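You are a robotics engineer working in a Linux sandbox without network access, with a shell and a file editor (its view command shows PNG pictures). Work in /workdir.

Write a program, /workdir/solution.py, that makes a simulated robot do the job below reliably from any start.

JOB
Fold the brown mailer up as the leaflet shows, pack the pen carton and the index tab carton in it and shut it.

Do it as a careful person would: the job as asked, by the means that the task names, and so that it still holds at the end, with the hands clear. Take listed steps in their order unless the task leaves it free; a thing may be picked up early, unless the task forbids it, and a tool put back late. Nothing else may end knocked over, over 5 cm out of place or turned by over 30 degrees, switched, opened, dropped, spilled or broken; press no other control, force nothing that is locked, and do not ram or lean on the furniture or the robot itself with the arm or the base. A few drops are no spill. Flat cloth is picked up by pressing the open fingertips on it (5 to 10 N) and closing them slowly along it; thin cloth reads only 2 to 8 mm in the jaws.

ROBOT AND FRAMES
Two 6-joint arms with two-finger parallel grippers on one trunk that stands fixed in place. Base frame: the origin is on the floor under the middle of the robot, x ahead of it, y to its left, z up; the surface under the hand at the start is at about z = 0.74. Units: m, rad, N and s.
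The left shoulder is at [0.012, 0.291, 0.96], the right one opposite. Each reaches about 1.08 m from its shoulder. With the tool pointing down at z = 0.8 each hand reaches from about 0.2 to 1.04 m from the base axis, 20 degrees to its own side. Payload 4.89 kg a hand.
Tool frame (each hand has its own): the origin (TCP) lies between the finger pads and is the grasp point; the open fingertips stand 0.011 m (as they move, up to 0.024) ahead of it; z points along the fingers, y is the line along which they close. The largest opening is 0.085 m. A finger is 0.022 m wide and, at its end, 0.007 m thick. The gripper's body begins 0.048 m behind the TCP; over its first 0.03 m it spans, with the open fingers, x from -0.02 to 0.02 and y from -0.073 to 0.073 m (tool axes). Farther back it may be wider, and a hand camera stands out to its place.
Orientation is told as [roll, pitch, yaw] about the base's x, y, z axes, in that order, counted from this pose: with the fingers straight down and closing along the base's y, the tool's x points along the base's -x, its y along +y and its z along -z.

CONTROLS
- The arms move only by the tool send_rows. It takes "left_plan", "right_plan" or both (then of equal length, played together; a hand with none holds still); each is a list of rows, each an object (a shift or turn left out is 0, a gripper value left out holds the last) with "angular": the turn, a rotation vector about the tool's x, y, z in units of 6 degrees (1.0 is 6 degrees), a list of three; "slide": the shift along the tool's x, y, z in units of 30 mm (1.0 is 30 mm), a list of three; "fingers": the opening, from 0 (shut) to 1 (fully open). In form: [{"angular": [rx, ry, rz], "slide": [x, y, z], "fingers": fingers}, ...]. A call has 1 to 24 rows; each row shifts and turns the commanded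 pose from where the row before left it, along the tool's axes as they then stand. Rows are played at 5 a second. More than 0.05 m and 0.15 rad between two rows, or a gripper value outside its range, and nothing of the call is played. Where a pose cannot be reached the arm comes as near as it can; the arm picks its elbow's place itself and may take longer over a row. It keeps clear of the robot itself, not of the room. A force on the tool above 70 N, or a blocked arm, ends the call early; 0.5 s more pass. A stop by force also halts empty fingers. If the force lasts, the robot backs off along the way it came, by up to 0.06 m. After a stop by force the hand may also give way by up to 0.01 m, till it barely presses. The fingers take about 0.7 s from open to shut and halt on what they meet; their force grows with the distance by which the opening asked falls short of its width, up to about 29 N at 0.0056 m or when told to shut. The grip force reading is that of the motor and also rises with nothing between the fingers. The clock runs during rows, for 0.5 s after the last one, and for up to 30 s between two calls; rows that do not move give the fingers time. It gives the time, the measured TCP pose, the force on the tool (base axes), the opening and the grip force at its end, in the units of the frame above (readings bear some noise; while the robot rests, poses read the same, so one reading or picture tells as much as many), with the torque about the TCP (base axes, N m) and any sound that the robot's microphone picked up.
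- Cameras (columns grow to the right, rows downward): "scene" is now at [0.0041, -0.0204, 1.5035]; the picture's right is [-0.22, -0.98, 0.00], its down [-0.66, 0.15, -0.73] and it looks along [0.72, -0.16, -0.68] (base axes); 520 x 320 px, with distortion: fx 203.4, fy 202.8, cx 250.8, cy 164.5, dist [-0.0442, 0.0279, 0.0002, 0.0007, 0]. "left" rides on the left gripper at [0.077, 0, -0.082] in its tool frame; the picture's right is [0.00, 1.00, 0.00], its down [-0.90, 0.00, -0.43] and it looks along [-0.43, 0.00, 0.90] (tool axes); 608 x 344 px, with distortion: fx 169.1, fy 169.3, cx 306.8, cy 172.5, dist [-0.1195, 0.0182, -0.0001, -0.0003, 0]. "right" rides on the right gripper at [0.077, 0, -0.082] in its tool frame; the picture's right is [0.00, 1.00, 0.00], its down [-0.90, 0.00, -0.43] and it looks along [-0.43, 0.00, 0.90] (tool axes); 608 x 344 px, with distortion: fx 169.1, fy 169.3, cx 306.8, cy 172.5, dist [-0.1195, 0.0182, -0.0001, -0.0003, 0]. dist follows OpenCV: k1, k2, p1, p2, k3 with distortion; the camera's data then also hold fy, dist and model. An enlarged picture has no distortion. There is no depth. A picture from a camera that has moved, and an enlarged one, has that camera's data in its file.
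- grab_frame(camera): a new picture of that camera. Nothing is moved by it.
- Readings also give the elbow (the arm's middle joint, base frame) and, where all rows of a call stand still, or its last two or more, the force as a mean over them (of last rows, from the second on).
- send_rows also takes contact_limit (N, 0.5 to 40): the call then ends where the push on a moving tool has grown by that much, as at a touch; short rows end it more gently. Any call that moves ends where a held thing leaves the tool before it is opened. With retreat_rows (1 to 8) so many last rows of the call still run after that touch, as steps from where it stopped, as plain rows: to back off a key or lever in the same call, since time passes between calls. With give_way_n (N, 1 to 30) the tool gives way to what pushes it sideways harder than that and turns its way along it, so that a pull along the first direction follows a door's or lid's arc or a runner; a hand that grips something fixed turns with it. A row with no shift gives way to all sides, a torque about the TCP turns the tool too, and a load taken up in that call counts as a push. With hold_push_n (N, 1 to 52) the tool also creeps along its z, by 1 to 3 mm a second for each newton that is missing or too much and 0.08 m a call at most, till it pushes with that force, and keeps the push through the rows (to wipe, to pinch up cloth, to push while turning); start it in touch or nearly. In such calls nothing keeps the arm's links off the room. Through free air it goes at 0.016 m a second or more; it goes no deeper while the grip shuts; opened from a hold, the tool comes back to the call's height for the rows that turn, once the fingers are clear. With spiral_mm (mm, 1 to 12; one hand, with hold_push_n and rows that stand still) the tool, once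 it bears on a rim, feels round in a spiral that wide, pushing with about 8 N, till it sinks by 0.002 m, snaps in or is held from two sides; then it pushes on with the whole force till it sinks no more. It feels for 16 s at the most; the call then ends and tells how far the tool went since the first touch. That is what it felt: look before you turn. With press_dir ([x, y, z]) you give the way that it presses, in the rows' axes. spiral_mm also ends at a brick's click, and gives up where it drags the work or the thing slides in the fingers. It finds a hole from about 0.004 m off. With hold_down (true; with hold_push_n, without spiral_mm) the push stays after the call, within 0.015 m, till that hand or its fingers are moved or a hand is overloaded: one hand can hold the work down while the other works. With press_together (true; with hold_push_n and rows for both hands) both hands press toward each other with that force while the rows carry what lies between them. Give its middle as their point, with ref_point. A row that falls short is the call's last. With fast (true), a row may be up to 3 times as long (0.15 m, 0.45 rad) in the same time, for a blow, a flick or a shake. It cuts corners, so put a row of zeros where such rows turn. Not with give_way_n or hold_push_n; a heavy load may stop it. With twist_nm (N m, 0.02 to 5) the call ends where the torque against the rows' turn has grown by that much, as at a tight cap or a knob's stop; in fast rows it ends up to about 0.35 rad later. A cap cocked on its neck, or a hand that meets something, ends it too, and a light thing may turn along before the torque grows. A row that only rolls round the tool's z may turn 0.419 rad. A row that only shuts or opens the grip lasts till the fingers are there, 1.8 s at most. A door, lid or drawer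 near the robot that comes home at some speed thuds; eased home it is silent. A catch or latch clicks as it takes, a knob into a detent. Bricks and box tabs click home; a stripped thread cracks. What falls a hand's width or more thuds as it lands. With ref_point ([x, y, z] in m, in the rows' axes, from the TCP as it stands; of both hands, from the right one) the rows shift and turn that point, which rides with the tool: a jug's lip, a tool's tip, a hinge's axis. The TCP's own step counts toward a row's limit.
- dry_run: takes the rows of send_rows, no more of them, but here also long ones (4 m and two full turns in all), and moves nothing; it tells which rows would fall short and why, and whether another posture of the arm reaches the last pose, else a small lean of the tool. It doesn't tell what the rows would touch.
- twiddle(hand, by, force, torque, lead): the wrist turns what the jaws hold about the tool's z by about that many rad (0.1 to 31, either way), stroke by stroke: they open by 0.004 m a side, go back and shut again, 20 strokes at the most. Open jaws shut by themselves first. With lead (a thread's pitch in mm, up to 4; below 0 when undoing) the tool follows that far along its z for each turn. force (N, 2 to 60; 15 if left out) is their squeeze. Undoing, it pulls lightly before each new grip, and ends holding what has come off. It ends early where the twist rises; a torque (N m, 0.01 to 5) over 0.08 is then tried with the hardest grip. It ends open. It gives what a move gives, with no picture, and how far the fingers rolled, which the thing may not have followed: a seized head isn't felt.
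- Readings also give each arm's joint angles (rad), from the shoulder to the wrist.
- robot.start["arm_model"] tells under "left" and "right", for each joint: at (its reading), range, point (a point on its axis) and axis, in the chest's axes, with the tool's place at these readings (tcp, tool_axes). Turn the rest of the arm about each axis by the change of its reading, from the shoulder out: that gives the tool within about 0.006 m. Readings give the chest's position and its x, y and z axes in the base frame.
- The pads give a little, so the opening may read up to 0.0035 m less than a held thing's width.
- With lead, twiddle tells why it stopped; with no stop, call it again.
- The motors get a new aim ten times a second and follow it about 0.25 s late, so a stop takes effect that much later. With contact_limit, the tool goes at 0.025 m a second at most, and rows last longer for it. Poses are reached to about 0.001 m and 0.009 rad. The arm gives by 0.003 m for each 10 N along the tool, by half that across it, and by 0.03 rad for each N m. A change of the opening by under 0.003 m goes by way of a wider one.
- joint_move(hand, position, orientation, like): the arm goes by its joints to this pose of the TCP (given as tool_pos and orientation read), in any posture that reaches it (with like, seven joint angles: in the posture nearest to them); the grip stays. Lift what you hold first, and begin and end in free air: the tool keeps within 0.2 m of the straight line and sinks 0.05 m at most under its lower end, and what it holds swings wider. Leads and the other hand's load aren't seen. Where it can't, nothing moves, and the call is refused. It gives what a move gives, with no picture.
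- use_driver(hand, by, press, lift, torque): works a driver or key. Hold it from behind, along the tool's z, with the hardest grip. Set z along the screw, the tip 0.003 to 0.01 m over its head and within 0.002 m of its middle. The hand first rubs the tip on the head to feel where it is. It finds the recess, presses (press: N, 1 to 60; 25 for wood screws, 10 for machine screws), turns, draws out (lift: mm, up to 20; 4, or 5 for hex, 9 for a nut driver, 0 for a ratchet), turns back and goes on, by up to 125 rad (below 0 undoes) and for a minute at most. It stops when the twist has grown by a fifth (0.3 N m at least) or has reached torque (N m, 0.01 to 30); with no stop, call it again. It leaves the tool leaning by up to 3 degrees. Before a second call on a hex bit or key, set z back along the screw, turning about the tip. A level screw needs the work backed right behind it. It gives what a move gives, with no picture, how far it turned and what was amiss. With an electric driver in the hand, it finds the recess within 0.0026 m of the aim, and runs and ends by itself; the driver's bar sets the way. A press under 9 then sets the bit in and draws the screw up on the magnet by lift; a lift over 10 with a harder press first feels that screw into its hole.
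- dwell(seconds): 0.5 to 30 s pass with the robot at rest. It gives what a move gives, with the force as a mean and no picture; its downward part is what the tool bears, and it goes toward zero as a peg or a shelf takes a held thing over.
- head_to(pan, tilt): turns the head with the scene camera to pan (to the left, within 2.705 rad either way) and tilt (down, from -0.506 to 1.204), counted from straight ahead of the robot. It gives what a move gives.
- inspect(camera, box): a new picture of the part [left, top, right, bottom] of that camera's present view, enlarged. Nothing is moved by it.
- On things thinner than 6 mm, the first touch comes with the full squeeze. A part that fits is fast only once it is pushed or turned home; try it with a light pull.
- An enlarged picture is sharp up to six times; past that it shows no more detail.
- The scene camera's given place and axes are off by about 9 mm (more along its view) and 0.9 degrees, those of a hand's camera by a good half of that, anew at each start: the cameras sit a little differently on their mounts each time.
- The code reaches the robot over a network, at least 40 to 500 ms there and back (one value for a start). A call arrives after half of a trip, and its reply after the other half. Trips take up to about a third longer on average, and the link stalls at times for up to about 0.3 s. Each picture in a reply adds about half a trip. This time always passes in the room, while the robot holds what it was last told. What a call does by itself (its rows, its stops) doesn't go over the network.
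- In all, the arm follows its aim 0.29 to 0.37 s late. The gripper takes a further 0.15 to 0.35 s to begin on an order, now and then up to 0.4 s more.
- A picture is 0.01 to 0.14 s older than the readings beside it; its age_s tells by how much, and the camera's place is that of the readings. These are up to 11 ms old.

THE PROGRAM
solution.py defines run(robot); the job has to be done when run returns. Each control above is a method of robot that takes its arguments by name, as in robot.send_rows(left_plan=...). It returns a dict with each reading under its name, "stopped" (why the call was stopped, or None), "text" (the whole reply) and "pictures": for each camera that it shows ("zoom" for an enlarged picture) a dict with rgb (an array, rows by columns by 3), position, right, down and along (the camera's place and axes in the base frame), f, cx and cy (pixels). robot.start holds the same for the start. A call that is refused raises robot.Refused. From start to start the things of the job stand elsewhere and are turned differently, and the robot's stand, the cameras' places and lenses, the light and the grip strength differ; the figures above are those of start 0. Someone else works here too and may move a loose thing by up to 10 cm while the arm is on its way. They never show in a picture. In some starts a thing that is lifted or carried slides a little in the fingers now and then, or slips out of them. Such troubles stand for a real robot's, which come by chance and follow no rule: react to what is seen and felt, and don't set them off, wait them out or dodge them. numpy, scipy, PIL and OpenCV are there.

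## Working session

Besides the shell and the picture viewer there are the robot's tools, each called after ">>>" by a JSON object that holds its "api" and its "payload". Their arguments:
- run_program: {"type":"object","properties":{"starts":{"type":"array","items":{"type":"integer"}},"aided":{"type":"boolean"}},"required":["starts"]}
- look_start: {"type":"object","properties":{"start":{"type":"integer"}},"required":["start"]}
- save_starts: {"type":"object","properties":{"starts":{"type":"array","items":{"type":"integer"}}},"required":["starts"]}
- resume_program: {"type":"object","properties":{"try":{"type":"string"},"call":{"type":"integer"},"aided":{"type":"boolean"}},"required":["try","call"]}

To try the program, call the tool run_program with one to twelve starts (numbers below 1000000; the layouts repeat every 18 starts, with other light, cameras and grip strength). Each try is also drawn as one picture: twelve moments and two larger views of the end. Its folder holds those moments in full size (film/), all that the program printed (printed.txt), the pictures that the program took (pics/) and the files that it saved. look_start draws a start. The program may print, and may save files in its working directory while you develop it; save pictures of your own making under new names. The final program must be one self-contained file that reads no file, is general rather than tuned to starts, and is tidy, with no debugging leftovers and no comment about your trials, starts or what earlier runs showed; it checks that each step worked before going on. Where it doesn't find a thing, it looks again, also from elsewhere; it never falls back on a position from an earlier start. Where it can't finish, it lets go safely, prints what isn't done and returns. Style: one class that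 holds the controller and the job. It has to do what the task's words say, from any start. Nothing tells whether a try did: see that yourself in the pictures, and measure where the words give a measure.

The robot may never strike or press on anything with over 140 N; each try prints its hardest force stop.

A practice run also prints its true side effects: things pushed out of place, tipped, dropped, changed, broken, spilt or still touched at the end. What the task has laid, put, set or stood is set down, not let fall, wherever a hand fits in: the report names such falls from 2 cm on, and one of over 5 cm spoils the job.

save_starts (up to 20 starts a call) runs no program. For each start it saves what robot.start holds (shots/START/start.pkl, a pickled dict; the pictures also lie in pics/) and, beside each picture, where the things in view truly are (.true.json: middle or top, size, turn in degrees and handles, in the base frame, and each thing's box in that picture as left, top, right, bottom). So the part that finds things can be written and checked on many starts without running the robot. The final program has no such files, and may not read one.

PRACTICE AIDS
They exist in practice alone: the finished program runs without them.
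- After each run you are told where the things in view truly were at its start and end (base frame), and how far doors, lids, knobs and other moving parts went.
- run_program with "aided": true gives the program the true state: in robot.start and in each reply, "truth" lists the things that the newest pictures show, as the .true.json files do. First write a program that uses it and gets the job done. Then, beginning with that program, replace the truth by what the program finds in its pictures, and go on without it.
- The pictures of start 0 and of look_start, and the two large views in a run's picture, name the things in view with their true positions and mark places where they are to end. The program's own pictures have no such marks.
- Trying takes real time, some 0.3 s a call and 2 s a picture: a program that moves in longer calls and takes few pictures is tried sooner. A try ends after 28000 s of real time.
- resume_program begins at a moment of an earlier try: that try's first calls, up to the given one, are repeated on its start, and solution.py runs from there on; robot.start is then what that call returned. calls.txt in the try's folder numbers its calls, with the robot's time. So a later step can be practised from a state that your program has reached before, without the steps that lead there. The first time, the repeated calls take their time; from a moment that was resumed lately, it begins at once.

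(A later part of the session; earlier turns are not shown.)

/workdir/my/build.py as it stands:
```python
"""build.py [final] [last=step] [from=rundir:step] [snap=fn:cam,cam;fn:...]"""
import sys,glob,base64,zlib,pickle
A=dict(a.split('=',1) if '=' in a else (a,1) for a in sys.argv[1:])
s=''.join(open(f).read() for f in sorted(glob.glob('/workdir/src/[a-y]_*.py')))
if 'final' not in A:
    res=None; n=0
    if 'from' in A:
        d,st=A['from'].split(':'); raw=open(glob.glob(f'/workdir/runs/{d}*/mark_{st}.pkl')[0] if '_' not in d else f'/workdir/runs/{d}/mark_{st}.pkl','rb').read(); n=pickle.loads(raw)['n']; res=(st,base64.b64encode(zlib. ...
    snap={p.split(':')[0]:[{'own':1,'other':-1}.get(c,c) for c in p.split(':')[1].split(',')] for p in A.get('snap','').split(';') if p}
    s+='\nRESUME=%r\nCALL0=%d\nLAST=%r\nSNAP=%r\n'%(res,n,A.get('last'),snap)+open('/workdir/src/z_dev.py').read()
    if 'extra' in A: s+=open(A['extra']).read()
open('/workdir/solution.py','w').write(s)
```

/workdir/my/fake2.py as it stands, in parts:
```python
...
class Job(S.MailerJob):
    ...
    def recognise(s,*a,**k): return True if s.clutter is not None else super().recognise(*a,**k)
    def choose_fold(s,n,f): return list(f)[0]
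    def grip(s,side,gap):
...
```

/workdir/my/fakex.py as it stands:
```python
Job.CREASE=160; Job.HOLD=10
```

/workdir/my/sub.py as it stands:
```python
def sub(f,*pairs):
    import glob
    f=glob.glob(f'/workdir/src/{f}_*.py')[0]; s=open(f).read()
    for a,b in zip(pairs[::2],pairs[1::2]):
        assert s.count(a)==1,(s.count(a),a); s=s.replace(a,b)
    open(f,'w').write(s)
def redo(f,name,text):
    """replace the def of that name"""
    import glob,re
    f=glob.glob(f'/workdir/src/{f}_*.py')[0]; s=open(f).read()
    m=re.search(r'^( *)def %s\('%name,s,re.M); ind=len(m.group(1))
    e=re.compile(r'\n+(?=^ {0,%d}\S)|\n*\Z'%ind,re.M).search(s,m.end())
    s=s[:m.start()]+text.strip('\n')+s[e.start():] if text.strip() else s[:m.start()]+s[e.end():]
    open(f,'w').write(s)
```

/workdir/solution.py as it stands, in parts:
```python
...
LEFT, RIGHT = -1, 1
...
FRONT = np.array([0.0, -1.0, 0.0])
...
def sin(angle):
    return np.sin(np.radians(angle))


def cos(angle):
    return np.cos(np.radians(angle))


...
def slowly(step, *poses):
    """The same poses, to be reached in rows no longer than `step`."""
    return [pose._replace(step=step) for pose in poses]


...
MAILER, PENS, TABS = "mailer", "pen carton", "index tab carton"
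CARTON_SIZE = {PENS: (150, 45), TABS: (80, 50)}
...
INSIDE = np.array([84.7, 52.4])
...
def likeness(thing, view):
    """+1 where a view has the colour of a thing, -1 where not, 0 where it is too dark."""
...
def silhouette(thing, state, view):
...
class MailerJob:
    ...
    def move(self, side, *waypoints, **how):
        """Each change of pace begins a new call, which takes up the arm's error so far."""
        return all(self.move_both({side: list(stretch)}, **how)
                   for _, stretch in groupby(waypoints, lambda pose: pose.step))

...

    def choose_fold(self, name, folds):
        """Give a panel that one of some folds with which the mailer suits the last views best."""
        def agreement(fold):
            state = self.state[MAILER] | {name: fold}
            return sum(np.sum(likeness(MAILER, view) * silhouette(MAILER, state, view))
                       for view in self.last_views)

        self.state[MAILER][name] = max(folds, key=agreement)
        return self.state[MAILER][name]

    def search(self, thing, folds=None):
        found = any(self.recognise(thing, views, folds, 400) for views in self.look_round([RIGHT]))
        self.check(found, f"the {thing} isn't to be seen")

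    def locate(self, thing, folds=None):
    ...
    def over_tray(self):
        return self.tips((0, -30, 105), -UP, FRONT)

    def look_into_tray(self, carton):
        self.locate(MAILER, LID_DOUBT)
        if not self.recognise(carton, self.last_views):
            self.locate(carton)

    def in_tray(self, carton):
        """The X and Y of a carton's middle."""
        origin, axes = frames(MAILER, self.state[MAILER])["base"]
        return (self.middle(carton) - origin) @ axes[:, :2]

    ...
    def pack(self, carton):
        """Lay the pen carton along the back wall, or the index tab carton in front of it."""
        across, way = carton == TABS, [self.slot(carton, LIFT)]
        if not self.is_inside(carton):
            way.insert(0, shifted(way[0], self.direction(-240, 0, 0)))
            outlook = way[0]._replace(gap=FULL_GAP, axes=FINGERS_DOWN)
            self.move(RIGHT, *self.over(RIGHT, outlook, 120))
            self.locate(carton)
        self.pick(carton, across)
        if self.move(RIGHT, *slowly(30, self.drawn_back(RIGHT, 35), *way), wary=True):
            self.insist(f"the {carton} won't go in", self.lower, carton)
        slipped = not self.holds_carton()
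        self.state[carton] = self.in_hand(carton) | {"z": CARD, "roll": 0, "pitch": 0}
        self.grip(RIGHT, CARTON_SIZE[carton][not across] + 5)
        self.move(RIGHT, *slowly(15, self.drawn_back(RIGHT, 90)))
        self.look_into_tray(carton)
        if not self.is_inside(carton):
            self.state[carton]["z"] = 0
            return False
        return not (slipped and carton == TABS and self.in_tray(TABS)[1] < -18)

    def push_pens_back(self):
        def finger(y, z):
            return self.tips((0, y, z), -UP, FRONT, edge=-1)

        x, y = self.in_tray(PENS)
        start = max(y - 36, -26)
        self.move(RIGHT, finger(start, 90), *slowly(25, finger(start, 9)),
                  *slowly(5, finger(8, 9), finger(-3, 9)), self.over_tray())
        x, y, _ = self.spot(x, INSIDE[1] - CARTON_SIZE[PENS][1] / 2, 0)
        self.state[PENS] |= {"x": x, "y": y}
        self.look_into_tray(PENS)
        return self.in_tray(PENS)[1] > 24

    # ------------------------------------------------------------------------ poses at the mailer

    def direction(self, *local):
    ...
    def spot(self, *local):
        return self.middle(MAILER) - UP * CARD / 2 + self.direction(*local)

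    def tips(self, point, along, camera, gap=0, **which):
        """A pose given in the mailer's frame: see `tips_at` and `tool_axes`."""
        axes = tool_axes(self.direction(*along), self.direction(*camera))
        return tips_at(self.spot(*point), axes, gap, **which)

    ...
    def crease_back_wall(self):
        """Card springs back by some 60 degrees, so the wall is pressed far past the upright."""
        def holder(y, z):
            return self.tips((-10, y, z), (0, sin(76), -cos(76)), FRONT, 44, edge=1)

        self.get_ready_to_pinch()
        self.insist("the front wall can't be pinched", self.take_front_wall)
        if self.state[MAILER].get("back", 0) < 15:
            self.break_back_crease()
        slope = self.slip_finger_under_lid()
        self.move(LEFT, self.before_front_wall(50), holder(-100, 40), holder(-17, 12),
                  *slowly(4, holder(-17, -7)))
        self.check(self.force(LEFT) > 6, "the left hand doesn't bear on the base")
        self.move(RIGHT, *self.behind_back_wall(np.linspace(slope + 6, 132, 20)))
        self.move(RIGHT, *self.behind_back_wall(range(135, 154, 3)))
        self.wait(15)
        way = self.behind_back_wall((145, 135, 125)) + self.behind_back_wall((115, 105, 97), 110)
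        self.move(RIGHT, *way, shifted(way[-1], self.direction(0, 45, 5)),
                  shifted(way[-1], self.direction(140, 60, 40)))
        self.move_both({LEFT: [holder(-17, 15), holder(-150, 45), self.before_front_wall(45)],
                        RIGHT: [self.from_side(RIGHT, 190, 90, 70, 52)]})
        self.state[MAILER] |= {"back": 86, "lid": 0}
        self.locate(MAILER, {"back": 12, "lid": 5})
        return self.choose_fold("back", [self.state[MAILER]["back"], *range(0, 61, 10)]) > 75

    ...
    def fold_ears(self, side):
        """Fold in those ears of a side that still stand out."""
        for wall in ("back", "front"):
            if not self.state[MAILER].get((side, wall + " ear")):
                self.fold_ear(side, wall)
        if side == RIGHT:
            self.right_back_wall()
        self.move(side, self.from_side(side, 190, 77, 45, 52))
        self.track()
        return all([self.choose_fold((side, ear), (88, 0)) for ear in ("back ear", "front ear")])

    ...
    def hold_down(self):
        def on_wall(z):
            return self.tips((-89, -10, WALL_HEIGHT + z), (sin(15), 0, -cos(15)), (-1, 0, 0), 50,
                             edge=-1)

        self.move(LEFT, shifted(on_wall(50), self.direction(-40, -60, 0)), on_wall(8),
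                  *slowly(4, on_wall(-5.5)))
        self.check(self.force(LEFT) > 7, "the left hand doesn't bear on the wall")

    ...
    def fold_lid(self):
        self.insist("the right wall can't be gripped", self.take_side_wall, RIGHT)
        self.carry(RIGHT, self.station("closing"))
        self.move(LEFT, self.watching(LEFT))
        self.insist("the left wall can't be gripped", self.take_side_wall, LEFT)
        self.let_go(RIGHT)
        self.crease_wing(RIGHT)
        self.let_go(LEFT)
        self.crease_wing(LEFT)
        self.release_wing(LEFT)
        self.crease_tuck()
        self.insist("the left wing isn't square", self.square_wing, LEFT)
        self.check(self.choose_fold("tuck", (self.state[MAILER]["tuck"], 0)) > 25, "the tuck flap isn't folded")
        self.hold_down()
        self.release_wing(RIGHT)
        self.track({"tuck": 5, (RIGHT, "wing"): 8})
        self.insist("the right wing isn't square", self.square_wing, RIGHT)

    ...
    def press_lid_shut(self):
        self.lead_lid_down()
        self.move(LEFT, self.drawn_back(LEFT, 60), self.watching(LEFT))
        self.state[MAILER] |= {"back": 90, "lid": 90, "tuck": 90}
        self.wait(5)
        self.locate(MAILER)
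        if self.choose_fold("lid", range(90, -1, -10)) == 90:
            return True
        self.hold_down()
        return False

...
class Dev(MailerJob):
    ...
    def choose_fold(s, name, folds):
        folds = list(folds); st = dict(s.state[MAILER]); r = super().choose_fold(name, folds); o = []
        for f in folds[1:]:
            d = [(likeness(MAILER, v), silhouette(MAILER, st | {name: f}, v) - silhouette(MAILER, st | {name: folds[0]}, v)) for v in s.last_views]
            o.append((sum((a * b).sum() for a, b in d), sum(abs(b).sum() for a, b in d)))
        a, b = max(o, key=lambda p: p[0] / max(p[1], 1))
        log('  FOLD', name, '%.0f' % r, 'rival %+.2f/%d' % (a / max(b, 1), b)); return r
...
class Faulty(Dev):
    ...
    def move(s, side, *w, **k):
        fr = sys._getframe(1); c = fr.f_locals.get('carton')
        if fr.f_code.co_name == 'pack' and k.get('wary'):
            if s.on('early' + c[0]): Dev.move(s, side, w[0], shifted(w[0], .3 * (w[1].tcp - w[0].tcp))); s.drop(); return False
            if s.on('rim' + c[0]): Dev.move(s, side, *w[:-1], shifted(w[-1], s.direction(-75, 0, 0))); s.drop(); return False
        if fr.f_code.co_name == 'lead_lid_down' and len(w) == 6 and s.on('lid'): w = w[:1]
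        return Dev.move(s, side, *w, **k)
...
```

```bash
cd /workdir; sed -n '/FAULT abovep/,/\[248 /p' runs/049_start27/log.txt | cut -c1-170; echo; sed -n '/\[243 /,/\[287 /p' runs/049_start30/log.txt | cut -c1-150; echo; sed -n '/hold_down/,$p' runs/049_start30/log.txt | cut -c1-170; sed -n '/FAULT abovei/,/MARK/p' runs/049_start25/log.txt | cut -c1-150
```

```text
FAULT abovep
[235 359s] drop:1596 R F0 w49 PENin(-1,-1,1) heard: thud 
[236 360s] drop:1596 R F1 w0  
  SEE[240] lower:964 mai ok 290/517 291/517 290/517 290/517 (664,-548,-90) err 1.8 0.2 -0.1 back=83(84) lid=-0(0) | 
[241 364s] pack:997 R F1 w50  
[242 366s] pack:998 R F0 w50  
  SEE[246] pack:999 mai ok 325/549 326/550 325/546 325/549 (664,-547,-90) err 1.9 0.5 -0.1 back=83(84) lid=0(0) | 
  SEE[246] pack:999 pen ok 92/138 92/138 (662,-547,91) err 1.4 -0.5 -0.2 | 
[247 372s] push_pens_back:1011 R F1 w0  
[248 374s] push_pens_back:1011 R e1,-0,12 F1 w3  stops so far: 1, the hardest at 70 N stopped in row 4 (right hand): the force on the tool passed its limit at 70 N (the r

[243 412s] pick:900 R F0 w85  
[244 414s] pick:901 R F2 w80  
FAULT rimi
[245 417s] pack:993 R e115,93,-27 F1 w0 IND(808,-128,166) stopped in row 9 (right hand): the held thing left the tool; the commanded pose is now the m
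[246 419s] pack:993 L F0 w85 R e2,2,1 F1 w0  
[247 422s] pack:993 R e-5,-1,0 F1 w0  
[248 424s] drop:1596 R F1 w6  
[249 426s] drop:1596 R F1 w0  
[250 428s] pack:997 R F1 w84  
[251 430s] pack:998 R e4,-0,0 F0 w84  
  SEE[255] pack:999 mai ok 344/606 344/607 344/606 344/606 (662,-505,-90) err 0.5 0.3 -0.1 back=82(83) lid=2(-0) | 
  SEE[255] pack:999 ind NO 0/90 0/90 (636,-432,90) err -172.5 -303.5 -76.2 | 
  SEE[259] pack:999 ind NO 0/90 0/73 (636,-432,90) err -172.5 -303.5 -76.2 | 
[260 438s] look_round:661 R F1 w84  
  SEE[264] search:748 ind ok 0/90 55/90 (808,-128,167) err 0.1 0.2 0.7 | 
[265 444s] pack:990 R e3,4,1 F1 w84  
  SEE[269] pack:991 ind ok 52/90 52/90 (809,-128,166) err 1.1 0.3 0.3 | 
[270 449s] pick:895 R e0,-1,-2 F0 w84  
  SEE[274] pick:896 ind ok 53/90 53/90 (809,-127,167) err 0.7 0.5 0.9 | 
[275 453s] pick:899 R e-1,-2,0 F1 w84  
[276 454s] pick:900 R F1 w84  
[277 456s] pick:901 R F1 w80  
[278 461s] pack:993 R e-2,0,2 F1 w80  
  SEE[282] lower:964 mai ok 340/580 339/579 341/579 340/580 (662,-505,-90) err 0.8 0.4 -0.5 back=83(83) lid=-0(-0) | 
  SEE[282] lower:969 ind ok 59/90 (638,-505,91) err 0.6 0.1 0.9 z=84(84) roll=2 pitch=-2 | 
[283 468s] lower:973 R e1,2,-3 F1 w80 INDin(-3,-21,-1) 
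[284 470s] lower:973 R F1 w80 INDin(1,-22,-0) stopped in row 3 (right hand): the force on the tool changed by as much as was asked; the commanded pose
[285 471s] lower:981 R F1 w80 INDin(1,-18,0) 
[286 473s] pack:997 R F1 w85  
[287 475s] pack:998 R e2,-2,-1 F0 w85  

[363 609s] hold_down:1363 L e-1,-4,0 F1 w50  
[364 610s] hold_down:1363 L e1,-1,6 F13 w51  
[365 613s] release_wing:1329 L e1,-0,6 F11 w51 R F1 w56 rlw=130 
[366 614s] release_wing:1330 L e1,-0,6 F12 w51 R F1 w56 rlw=104 
[367 616s] release_wing:1330 L e1,-0,6 F12 w51 R F1 w56 l=-1 
  SEE[371] fold_lid:1395 mai ok 330/502 331/500 273/573 (646,-242,-93) err -0.4 -0.1 -0.3 back=82(83) lid=1(-1) tuck=51(52) wing=106(104) | 
[372 622s] square_wing:1338 L e1,0,6 F12 w51 R F1 w44  
[373 624s] square_wing:1338 L e1,0,6 F12 w51 R F1 w44  
[374 625s] square_wing:1340 L e1,0,6 F12 w51 R F1 w5 rlw=90 
[375 627s] square_wing:1341 L e1,0,6 F11 w51 R F1 w44  
[376 628s] square_wing:1342 L e1,0,6 F11 w51 R e2,1,-2 F1 w44  
  SEE[380] square_wing:1344 mai ok 364/505 364/505 364/505 365/505 363/504 (646,-242,-93) err 0.3 -0.2 -0.1 back=82(83) lid=-0(-1) tuck=53(52) wing=93(90) | 
MARK shut_lid call 380 real 1101
[381 637s] lead_lid_down:1422 L e1,0,6 F11 w51 R e-2,-1,3 F1 w38  
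[382 640s] lead_lid_down:1422 L e1,0,6 F10 w51 R F6 w38 l=3 tf=109 
[383 644s] lead_lid_down:1422 L e1,0,6 F11 w51 R e2,1,2 F6 w40 bw=91 l=64 tf=116 
[384 646s] lead_lid_down:1427 R e9,-2,31 F0 w60 fw=83 tf=99 stopped in row 5 (left hand): the held thing left the tool; the commanded pose is now the measured one stopped
[385 648s] lead_lid_down:1427 L e-0,-0,6 F13 w52 R e0,-0,4 F11 w61 l=91 tf=88 
[387 660s] lead_lid_down:1429 L e-0,-0,6 F13 w52 R F1 w60  
[388 664s] lead_lid_down:1429 L e-0,-0,6 F14 w52 R e2,2,3 F1 w0  
[389 667s] press_lid_shut:1433 L F0 w0  
  SEE[394] press_lid_shut:1436 mai ok 410/490 (636,-245,-99) err -0.2 0.0 -0.2 | 
  FOLD lid 90 rival -0.35/2092
FAULT abovei
[287 434s] drop:1596 R F1 w85 INDin(-0,-23,-0) 
[288 436s] drop:1596 R F1 w0  
  SEE[292] lower:964 mai ok 353/563 353/564 354/564 353/563 (664,-449,-91) err 0.7 1.4 -0.5 back=84(84) lid=-1(-2) | 
[293 441s] pack:997 R F1 w85  
[294 443s] pack:998 R F1 w85  
  SEE[298] pack:999 mai ok 384/611 384/611 383/610 384/611 (663,-449,-91) err 0.2 1.4 -0.4 back=83(84) lid=-1(-2) | 
  SEE[298] pack:999 ind ok 56/90 56/90 (642,-450,89) err 1.6 -0.2 -0.0 | 
[299 448s] pick:895 R F1 w85  
  SEE[303] pick:896 ind ok 36/90 37/90 (641,-450,89) err 1.0 0.1 0.1 | 
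[304 451s] pick:899 R F1 w85  
[305 452s] pick:900 R F1 w85  
[306 454s] pick:901 R F1 w80  
[307 456s] pack:993 R F0 w80  
  SEE[311] lower:964 mai ok 341/566 340/564 341/565 341/566 (664,-449,-91) err 0.6 1.3 -0.4 back=83(84) lid=-1(-2) | 
  SEE[311] lower:969 ind ok 64/90 (641,-449,89) err 1.8 -0.3 0.3 z=85(85) roll=2 pitch=-2 | 
[312 462s] lower:973 R F1 w80  
[313 464s] lower:973 R F1 w80  
[314 465s] lower:981 R F2 w80 INDin(-3,-17,-0) 
[315 467s] pack:997 R F1 w85  
[316 469s] pack:998 R F1 w85  
  SEE[320] pack:999 mai ok 347/577 347/577 347/577 347/577 (665,-449,-91) err 0.5 1.6 -0.4 back=83(84) lid=-1(-1) | 
  SEE[320] pack:999 ind ok 51/90 51/90 (647,-449,90) err -0.3 -0.8 0.6 | 
MARK fold_lid call 320 real 756
```

```bash
cd /workdir; PYTHONPATH=my python - <<'E'
from sub import *
redo('d','push_pens_back','''    def push_pens_back(self):
        def finger(y, z, lean=6):
            return self.tips((0, y, z), (0, -sin(lean), -cos(lean)), FRONT, edge=-1)

        x, y = self.in_tray(PENS)
        start = max(y - 34, -29)
        self.move(RIGHT, finger(start + 8, 90), *slowly(25, finger(start, 29)))
        if self.move(RIGHT, *slowly(5, finger(start, 9)), wary=True, contact_limit=6):
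            self.move(RIGHT, *slowly(5, finger(8, 9, 0), finger(8, 9, 0), finger(-3, 9, 0)))
            x, y, _ = self.spot(x, INSIDE[1] - CARTON_SIZE[PENS][1] / 2, 0)
            self.state[PENS] |= {"x": x, "y": y}
        self.move(RIGHT, self.over_tray())
        self.look_into_tray(PENS)
        return self.in_tray(PENS)[1] > 25
''')
sub('d','self.in_tray(TABS)[1] < -18)','self.in_tray(TABS)[1] < -15)','on_wall(-5.5)','on_wall(-8.5)','range(90, -1, -10)','range(90, 0, -8)')
redo('c','choose_fold','''    def choose_fold(self, name, folds):
        """Give a panel another of some folds, if the last views clearly suit that one better."""
        def gain(fold):
            total = 0
            for view in self.last_views:
                change = (silhouette(MAILER, state | {name: fold}, view)
                          - silhouette(MAILER, state, view))
                total += np.sum(likeness(MAILER, view) * change - 0.15 * abs(change))
            return total

        state = self.state[MAILER]
        state[name] = max([state[name], *folds], key=gain)
        return state[name]
''')
sub('d','[self.state[MAILER]["back"], *range(0, 61, 10)]','range(0, 61, 10)','(side, ear), (88, 0))','(side, ear), [0])','(self.state[MAILER]["tuck"], 0))','[0])','range(90, 0, -8)','range(82, 0, -8)')
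sub('z','folds = list(folds);','folds = [s.state[MAILER][name], *folds];')
E
sed -i 's/def choose_fold.*/def choose_fold(s,n,f): return s.state[S.MAILER][n]/' my/fake2.py; python my/build.py final; awk 'length>100{print FNR": "$0}' solution.py; python -m pyflakes solution.py 2>&1 | head
```

```text
104:     return Pose(point - axes @ [edge * PAD_WIDTH / 2, pad * gap / 2, tips_ahead(gap) + back], axes, gap)
143: OUTLOOKS = [{RIGHT: viewing(WORK_AREA - [0, 40, 0], *right), LEFT: viewing(WORK_AREA + [0, 60, 0], *left)}
198:     wing = [(0, 2.8), (12.5, 6.8), (24.5, 13.8), (38.5, 27.3), (51.2, 46.3), (51.2, 79.6), (0, 97.3)]
224:             axes = turned(UP * state["yaw"]) @ turned([state.get("roll", 0), state.get("pitch", 0), 0])
278:         point = fixed + turned(UP * (state["yaw"] + angle)) @ (spot - (PAD_DEPTH + off) * push - pivot)
392:     normal = unit(project(view, points + unit(np.cross(outward, to_face))) - pixels)[:, ::-1] * [1, -1]
625:         """Let go, first with the working hand, so that no fold springs back while nothing is held."""
665:         """Find the flat mailer, calibrate the cameras on it, find the cartons, and map the table."""
689:         beyond = self.clutter[strip].sum(axis=0) > np.maximum(6, np.sum(~covered[strip], axis=0) / 2)
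798:         places = table_grid(self.edge + np.array([110, 150, 190]), self.right_end + np.array([260, 320, 380]))
802:                 states, fingers = turning_push(moved(state, shift), contact, np.clip(turn, -most, most))
804:                 leeway = min(*[reach_to_spare(RIGHT, shifted(pose, 60 * UP)) for pose in fingers[::2]],
947:             pose = self.tips((0, y, CARD + GRASP_HEIGHT), -UP, FRONT, CARTON_SIZE[TABS][0], back=back)
1059:             way.append(Pose(start + share * shift + swing @ (held.tcp - start), swing @ held.axes, 0))
1114:         """Lift the base while the back wall is held flat, so that this crease gives and no other."""
1134:         self.check(self.look(MAILER, {"back": 10, "roll": 2}, span=0), "the mailer isn't to be seen")
1202:         self.move(side, *map(finger, (135, 115, 95, 75)), self.from_side(side, 170, way * 15, 30, 52))
1235:                              np.interp(fold, [20, 90], [54, 35]), np.interp(fold, [30, 70], [-25, 0]),
1247:         self.move(side, *slowly(7, inner_pad(58, 55, 20), inner_pad(57, 45, 15), inner_pad(56, 35, 8),
1328:                   *slowly(8, *[self.at_lid(side, *place, 44) for place in ((26, 14), (12, 29), (-20, 29))]))
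1356:             return self.tips_on("lid", (-x, 104.7 + out, ahead), (sin(48), -cos(48), 0), FRONT, edge=1)
1405:         """Lead the lid with its corner between the jaws, so that the front one bends the tuck in."""
1416:             point = np.array([0, 53.9 + 60.8 * cos(wall) + out * cos(slope) + (1.5 + off) * sin(slope),
1418:             return self.tips(point - closing * gap / 2, along, np.cross(closing, along), gap, edge=-1)
1426:             arc = [(150, 0, 70), (0, 25, 65), (0, 22, 33), (0, 11, 28), (0, 3, 19), (0, 0, 10), (0, 0, 0)]
1433:         self.move(RIGHT, *slowly(6, *[on_lid(slope, 75) for slope in (164, 168, 172, 176, 180, 186)]))
python3.13: No module named pyflakes
```

```bash
cd /workdir && ls && wc -l src/*.py solution.py && awk 'length>100' solution.py | wc -l && cat my/build.py
```

```text
log.txt
my
pics
runs
shots
solution.py
solution_044.py
src
src_bak40
src_bak42
src_bak43
start0
   155 src/a_head.py
   340 src/b_vision.py
   269 src/c_motion.py
   716 src/d_job.py
   107 src/z_dev.py
  1480 solution.py
  3067 total
26
"""build.py [final] [last=step] [from=rundir:step] [snap=fn:cam,cam;fn:...]"""
import sys,glob,base64,zlib,pickle
A=dict(a.split('=',1) if '=' in a else (a,1) for a in sys.argv[1:])
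s=''.join(open(f).read() for f in sorted(glob.glob('/workdir/src/[a-y]_*.py')))
if 'final' not in A:
    res=None; n=0
    if 'from' in A:
        d,st=A['from'].split(':'); raw=open(glob.glob(f'/workdir/runs/{d}*/mark_{st}.pkl')[0] if '_' not in d else f'/workdir/runs/{d}/mark_{st}.pkl','rb').read(); n=pickle.loads(raw)['n']; res=(st,base64.b64encode(zlib.compress(raw)).decode()); print('resume at call',n)
    snap={p.split(':')[0]:[{'own':1,'other':-1}.get(c,c) for c in p.split(':')[1].split(',')] for p in A.get('snap','').split(';') if p}
    s+='\nRESUME=%r\nCALL0=%d\nLAST=%r\nSNAP=%r\n'%(res,n,A.get('last'),snap)+open('/workdir/src/z_dev.py').read()
    if 'extra' in A: s+=open(A['extra']).read()
open('/workdir/solution.py','w').write(s)
```

```bash
cd /workdir && cat src/a_head.py && cat src/c_motion.py
```

```text
"""Fold the brown mailer, pack the pen carton and the index tab carton in it, and shut it.

Lengths are in mm and angles in degrees; they are converted where the robot is called.
The mailer's own frame lies under the middle of its base: X runs along the front wall to
the right, Y toward the lid and Z up. A `side` is +1 for the right and -1 for the left, and
names a half of the mailer as well as the hand that works on it.
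"""
import re
from collections import namedtuple
from contextlib import suppress
from itertools import groupby, product

import cv2
import numpy as np
from scipy.spatial.transform import Rotation

LEFT, RIGHT = -1, 1
NAME = {LEFT: "left", RIGHT: "right"}
UP = np.array([0.0, 0.0, 1.0])
FRONT = np.array([0.0, -1.0, 0.0])
TABLE = 740.0
ATTEMPTS = 4


# ---------------------------------------------------------------------------- geometry

def sin(angle):
    return np.sin(np.radians(angle))


def cos(angle):
    return np.cos(np.radians(angle))


def wrap(angle, period=360):
    return (angle + period / 2) % period - period / 2


def unit(v):
    v = np.asarray(v, float)
    return v / np.maximum(np.linalg.norm(v, axis=-1, keepdims=True), 1e-9)


def heading_of(v):
    return np.degrees(np.arctan2(v[1], v[0]))


def grid(xs, ys):
    return np.stack(np.meshgrid(xs, ys, [0.0], indexing="ij"), -1)[:, :, 0]


def turned(rotvec):
    return Rotation.from_rotvec(np.asarray(rotvec, float), degrees=True).as_matrix()


def angle_between(a, b):
    return np.degrees(Rotation.from_matrix(a.T @ b).magnitude())


# ---------------------------------------------------------------------------- the robot

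Pose = namedtuple("Pose", "tcp axes gap step", defaults=(45,))
FINGERS_DOWN = np.diag([-1.0, 1.0, -1.0])
FULL_GAP = 85
MOST_ROWS = 24
PAD_WIDTH, PAD_DEPTH = 22, 6.5
HAND_CAMERA = np.array([77.0, 0.0, -82.0])


def tool_axes(along, camera):
    """Tool axes with the fingers along one direction and the camera toward another."""
    z = unit(along)
    x = unit(camera - z * np.dot(camera, z))
    return np.column_stack([x, np.cross(z, x), z])


def lean_and_roll(axes):
    """Split tool axes into a lean from the vertical (two parts) and a roll of the wrist."""
    z = axes[:, 2]
    lean = unit(np.cross(-UP, z)) * np.degrees(np.arccos(np.clip(-z[2], -1, 1)))
    rest = turned(-lean) @ axes @ FINGERS_DOWN
    return np.array([lean[0], lean[1], heading_of(rest[:, 0])])


def leaned_and_rolled(parts):
    return turned([parts[0], parts[1], 0]) @ turned(UP * parts[2]) @ FINGERS_DOWN


def leaning(heading, lean, roll):
    """Tool axes with the fingers leaning from straight down toward a heading."""
    return leaned_and_rolled([lean * sin(heading), -lean * cos(heading), roll])


def tips_ahead(gap):
    return np.sqrt(57.5 ** 2 - (gap / 2 - 5.7) ** 2) - 33.4


def tips_at(point, axes, gap=0, edge=0, pad=0, back=0):
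    """The pose that has the middle between the fingertips `back` short of a point.

    With `edge` or `pad` at +1 or -1 it is instead their edge at that end of the tool's x,
    or the face of the pad at that end of its y.
    """
    return Pose(point - axes @ [edge * PAD_WIDTH / 2, pad * gap / 2, tips_ahead(gap) + back], axes, gap)


def shifted(pose, by):
    return pose._replace(tcp=pose.tcp + by, step=45)


def slowly(step, *poses):
    """The same poses, to be reached in rows no longer than `step`."""
    return [pose._replace(step=step) for pose in poses]


def viewing(target, distance, heading, lean, roll):
    """A pose that leans toward a heading and has a target in its camera's clear view."""
    axes = leaning(heading, lean, roll)
    sight = np.array([-sin(10), 0, cos(10)])
    return Pose(target - axes @ (HAND_CAMERA + distance * sight), axes, FULL_GAP)


def shoulder(side):
    return np.array([60.0, -420.0 * side, 960.0])


def reach_to_spare(side, pose):
    """How much farther the arm could stretch at a pose; below zero if it can't take it."""
    mirror = np.diag([1.0, side, 1.0])
    x, y, z = (mirror @ pose.axes @ mirror).T
    wrist = mirror @ (pose.tcp - shoulder(side)) - 242 * z
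    pan = np.arctan2(wrist[1], wrist[0]) - np.arcsin(min(1, 134 / np.hypot(*wrist[:2])))
    across = np.array([-np.sin(pan), np.cos(pan), 0])
    link = unit(np.cross(z, across))
    if abs(z @ across) > 0.92 or abs(np.arctan2(y @ link, -x @ link)) > 2.9:
        return -100.0
    return 817 - np.linalg.norm(wrist - 100 * link - 134 * across)


# The part of the table that both arms reach well, and poses from which to look over it.
WORK_AREA = np.array([820.0, -300.0, TABLE])
HANDY_REACH = 850
OUTLOOKS = [{RIGHT: viewing(WORK_AREA - [0, 40, 0], *right), LEFT: viewing(WORK_AREA + [0, 60, 0], *left)}
            for right, left in [((430, 0, 0, 0), (560, -60, 38, -60)),
                                ((340, 90, 32, -90), (430, -40, 35, 50)),
                                ((340, 0, 30, 60), (520, -70, 50, 100))]]
ASIDE = viewing(WORK_AREA - [60, 0, 0], 600, -55, 52, 90)

# Where the mailer lies for each step: how far in from the table's front edge, how far at
# least from its right end, how far at most from the left shoulder, and its yaw.
STATIONS = {"pinching": (22, 285, 980, -97), RIGHT: (30, 285, 966, -106),
            LEFT: (30, 285, 966, -72), "packing": (75, 145, 1300, -90),
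            "closing": (55, 260, 885, -90)}


# ---------------------------------------------------------------------------- the job

class MailerJob:
    """The controller of both arms, and the steps of the job."""

    def __init__(self, robot):
        self.robot = robot
        self.reply = robot.start
        self.aim = {side: self.measured(side) for side in NAME}
        self.working = RIGHT
        self.clicks = 0
        self.overview = view_of("scene", robot.start["pictures"]["scene"])
        self.card_tint = dict.fromkeys(MOUNT_DOUBT, 0)
        self.mounts = {}
        self.last_views = []
        self.state = {}
        self.edge = self.right_end = None
        self.clutter = None

    # ------------------------------------------------------------------------ moving

    def measured(self, side):
        name = NAME[side]
        axes = Rotation.from_euler("xyz", self.reply[name + "_orientation"]).as_matrix()
        return Pose(1000 * np.array(self.reply[name + "_tool_pos"]), axes @ FINGERS_DOWN,
                    1000 * self.reply[name + "_gripper_width"])

    def force(self, side):
        return np.linalg.norm(self.reply[NAME[side] + "_force"])

    def rebase(self, side):
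        """Count further steps from where the hand really is."""
        self.aim[side] = self.measured(side)._replace(gap=self.aim[side].gap)

    def rows_along(self, side, waypoints):
        rows, here = [], self.aim[side]
        for goal in waypoints:
            first, last = lean_and_roll(here.axes), lean_and_roll(goal.axes)
            way = [leaned_and_rolled(parts) for parts in np.linspace(first, last, 9)]
            turn = 8 * max(map(angle_between, way, way[1:]))
            count = int(max(np.linalg.norm(goal.tcp - here.tcp) / goal.step, turn / 8.2)) + 1
            rows += [Pose(here.tcp + share * (goal.tcp - here.tcp),
                          leaned_and_rolled(first + share * (last - first)), goal.gap)
                     for share in np.arange(1, count + 1) / count]
            here = goal
        return rows

    def send(self, rows, **limit):
        plans = {}
        for side, poses in rows.items():
            plan = plans[NAME[side] + "_plan"] = []
            for pose in poses:
                last = self.aim[side]
                turn = Rotation.from_matrix(last.axes.T @ pose.axes).as_rotvec(degrees=True)
                plan.append({"slide": (last.axes.T @ (pose.tcp - last.tcp) / 30).round(6).tolist(),
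                             "angular": (turn / 6).round(6).tolist(),
                             "fingers": float(np.clip(pose.gap / FULL_GAP, 0, 1))})
                self.aim[side], self.working = pose, side
        self.note(self.robot.send_rows(**plans, **limit))

    def note(self, reply):
        self.reply = reply
        for line in reply["text"].splitlines():
            if line.startswith("heard"):
                self.clicks += line.count("click")

    def move_both(self, ways, wary=False, **limit):
        """Lead the hands through their waypoints.

        A wary move ends at any stop, as at a touch or a lost load, and returns False.
        Others go on after a stop that only says that a flap has sprung out of the jaws.
        """
        stops = 0
        while ways:
            rows = {side: self.rows_along(side, way) for side, way in ways.items()}
            count = max(map(len, rows.values()))
            rows = {side: way + way[-1:] * (count - len(way)) for side, way in rows.items()}
            done = min(count, MOST_ROWS)
            self.send({side: way[:done] for side, way in rows.items()}, **limit)
            stop = self.reply["stopped"]
            if stop:
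                # A stop relaxes both arms, so a hand that holds something down presses anew.
                for side in NAME:
                    rows.setdefault(side, [self.aim[side]] * count)
                    self.rebase(side)
                if wary:
                    return False
                stops += 1
                self.check("left the tool" in stop and stops < 5, stop)
                row = re.search(r"row (\d+)", stop)
                done = max(int(row.group(1)) - 2, 0) if row else done - 1
            for side in rows:
                short = np.linalg.norm(self.measured(side).tcp - self.aim[side].tcp)
                if self.force(side) < 2.5 or short > 8 + 0.8 * self.force(side):
                    self.rebase(side)
                    self.check(short < 50, f"the {NAME[side]} arm doesn't reach")
            ways = {side: way[done:] for side, way in rows.items() if done < count}
        return True

    def move(self, side, *waypoints, **how):
        """Each change of pace begins a new call, which takes up the arm's error so far."""
        return all(self.move_both({side: list(stretch)}, **how)
                   for _, stretch in groupby(waypoints, lambda pose: pose.step))

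    def grip(self, side, gap):
        """Open or shut the jaws; returns the gap that they reach."""
        self.move(side, self.aim[side]._replace(gap=gap))
        return self.measured(side).gap

    def drawn_back(self, side, distance):
        return shifted(self.aim[side], -distance * self.aim[side].axes[:, 2])

    def over(self, side, pose, height):
        """Waypoints to a pose that cross the table with the TCP at a height, or higher."""
        ends = [self.aim[side], pose]
        return [shifted(end, UP * max(0, TABLE + height - end.tcp[2])) for end in ends] + [pose]

    def wait(self, seconds):
        self.note(self.robot.dwell(seconds=seconds))

    def check(self, condition, otherwise):
        if not condition:
            raise RuntimeError(otherwise)

    def insist(self, otherwise, attempt, *arguments):
        """Make an attempt till it tells that it has worked, or give up."""
        self.check(any(attempt(*arguments) for _ in range(ATTEMPTS)), otherwise)

    def give_up(self):
        """Let go, first with the working hand, so that no fold springs back while nothing is held."""
        for side in (self.working, -self.working):
            with suppress(RuntimeError, self.robot.Refused):
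                self.rebase(side)
                here = self.measured(side)
                if here.gap > self.aim[side].gap + 35:
                    down = shifted(self.aim[side], (TABLE - here.tcp[2]) * UP)
                    self.move(side, *slowly(10, down), wary=True, contact_limit=5)
                if here.gap > 1.5:
                    self.grip(side, min(here.gap + 20, FULL_GAP))
                self.move(side, *slowly(10, self.drawn_back(side, 100)), wary=True)

    # ------------------------------------------------------------------------ looking

    def views(self, middle, radius):
        """Pictures from both hands, and from the head an enlarged one round a point."""
        self.wait(0.5)
        half = radius * self.overview.focal / np.linalg.norm(middle - self.overview.place)
        half[1] *= 0.62
        size = np.array(self.overview.tint.shape[1::-1])
        centre = np.clip(project(self.overview, middle), half, size - half)
        box = [int(value) for value in (*(centre - half), *(centre + half))]
        pictures = {name: self.robot.grab_frame(camera=name)["pictures"][name]
                    for name in NAME.values()}
        pictures["scene"] = self.robot.inspect(camera="scene", box=box)["pictures"]["zoom"]
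        self.last_views = [self.corrected(view_of(*item)) for item in pictures.items()]
        return self.last_views

    def corrected(self, view):
        tint = view.tint - np.float32(self.card_tint[view.camera])
        return remounted(view, self.mounts)._replace(tint=tint)

    def look_round(self, sides):
        """Views of the work area, from one outlook of the hands after another."""
        for outlook in OUTLOOKS:
            poses = {side: outlook[side]._replace(gap=self.aim[side].gap) for side in sides}
            self.move_both({side: self.over(side, pose, 260) for side, pose in poses.items()})
            yield self.views(WORK_AREA, 520)

    def survey(self):
        """Find the flat mailer, calibrate the cameras on it, find the cartons, and map the table."""
        for _ in range(ATTEMPTS):
            self.card_tint, self.mounts = dict.fromkeys(MOUNT_DOUBT, 0), {}
            views = sum(self.look_round(NAME), [])
            if self.calibrate(views):
                break
        else:
            raise RuntimeError("the flat mailer isn't to be seen")
        views = [self.corrected(view) for view in views]
        for carton in CARTON_SIZE:
            self.state[carton] = ANYWHERE
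            if not self.recognise(carton, views[:3], span=400):
                self.search(carton)
        self.map_table(views)

    def map_table(self, views):
        """Find the table's front edge, its right end, and what stands on it or beside it."""
        self.edge = np.median([front_edge(view) for view in views if view.camera == "right"])
        bare = np.sum([bare_table(view) for view in views], axis=0) >= 2
        bare[MAP_X < self.edge + 10] = True
        covered = np.any([footprint(*item, 25) for item in self.state.items()], axis=0)
        other = np.uint8(~bare & ~covered)
        self.clutter = cv2.morphologyEx(other, cv2.MORPH_OPEN, np.ones((3, 3))) > 0
        strip = abs(MAP_X - self.edge - 230) < 200
        beyond = self.clutter[strip].sum(axis=0) > np.maximum(6, np.sum(~covered[strip], axis=0) / 2)
        self.right_end = MAP_Y[beyond & (MAP_Y < self.state[MAILER]["y"])].max(initial=MAP_Y[0])
        self.clutter[np.ix_(strip, MAP_Y <= self.right_end)] = True

    def calibrate(self, views):
        above = next(view for view in views if view.camera == "right")
        tints = tint_at(above, WORK_AREA + grid(np.arange(-120, 240, 10), np.arange(-210, 440, 10)))
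        table = np.median(tints[tints[:, 0] < np.median(tints[:, 0])], axis=0)
        above = above._replace(tint=above.tint - np.float32(table + CARD_OVER_TABLE))
        state = scan(MAILER, ANYWHERE, [above], 330, np.arange(-180, 180, 8))
        state = fit(MAILER, state, [above], PLACE_DOUBT).state
        origin, axes = frames(MAILER, state)["base"]
        card = origin + grid(np.arange(-60, 61, 10), np.arange(-80, 240, 10)) @ axes.T
        doubt = dict(PLACE_DOUBT)
        for camera, errors in MOUNT_DOUBT.items():
            tints = [tint_at(view, card) for view in views if view.camera == camera]
            self.card_tint[camera] = np.median(np.vstack(tints), axis=0)
            doubt |= {(camera, i): error for i, error in enumerate(errors)}
        result = fit(MAILER, state, [self.corrected(view) for view in views], doubt)
        self.mounts = dict(result.state)
        self.state[MAILER] = {name: self.mounts.pop(name) for name in PLACE_DOUBT}
        return len(result.matched) > 0.5 * len(result.expected)

    def recognise(self, thing, views, folds=None, span=130):
        """Update a thing's place, and those of its folds that are in doubt, if views show it."""
        guess, doubt = self.state[thing], PLACE_DOUBT | (folds or {})
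        others = [guess | {name: guess[name] + way * off}
                  for name, off in (folds or {}).items() for way in (-1.2, 1.2) if off >= 10]
        best = max((fit(thing, state, views, doubt) for state in [guess, *others]),
                   key=lambda result: len(result.matched))
        if span and len(best.matched) < 0.7 * len(best.expected):
            turns = np.arange(-48, 49, 8) if thing == MAILER else np.arange(-90, 90, 15)
            other = fit(thing, scan(thing, guess, views, span, turns), views, doubt)
            if len(other.matched) > 1.1 * len(best.matched):
                best = other
        seen = len(best.matched) >= max(15, 0.3 * len(best.expected))
        if seen:
            self.state[thing] = best.state
        return seen

    def look(self, thing, folds=None, span=130):
        views = self.views(self.middle(thing) + 50 * UP, 380 if thing == MAILER else 240)
        return self.recognise(thing, views, folds, span)

    def track(self, folds=None):
        """Refine the state of the mailer while a hand holds it in its place."""
        return self.look(MAILER, LID_DOUBT | (folds or {}), span=0)

    def choose_fold(self, name, folds):
        """Give a panel another of some folds, if the last views clearly suit that one better."""
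        def gain(fold):
            total = 0
            for view in self.last_views:
                change = (silhouette(MAILER, state | {name: fold}, view)
                          - silhouette(MAILER, state, view))
                total += np.sum(likeness(MAILER, view) * change - 0.15 * abs(change))
            return total

        state = self.state[MAILER]
        state[name] = max([state[name], *folds], key=gain)
        return state[name]

    def search(self, thing, folds=None):
        found = any(self.recognise(thing, views, folds, 400) for views in self.look_round([RIGHT]))
        self.check(found, f"the {thing} isn't to be seen")

    def locate(self, thing, folds=None):
        """Look for a thing that no hand holds; returns how far from its last place it is."""
        before = self.middle(thing)
        if not self.look(thing, folds):
            self.search(thing, folds)
        return np.linalg.norm(self.middle(thing) - before)

    def middle(self, thing):
        return frames(thing, self.state[thing])["base"][0]
```

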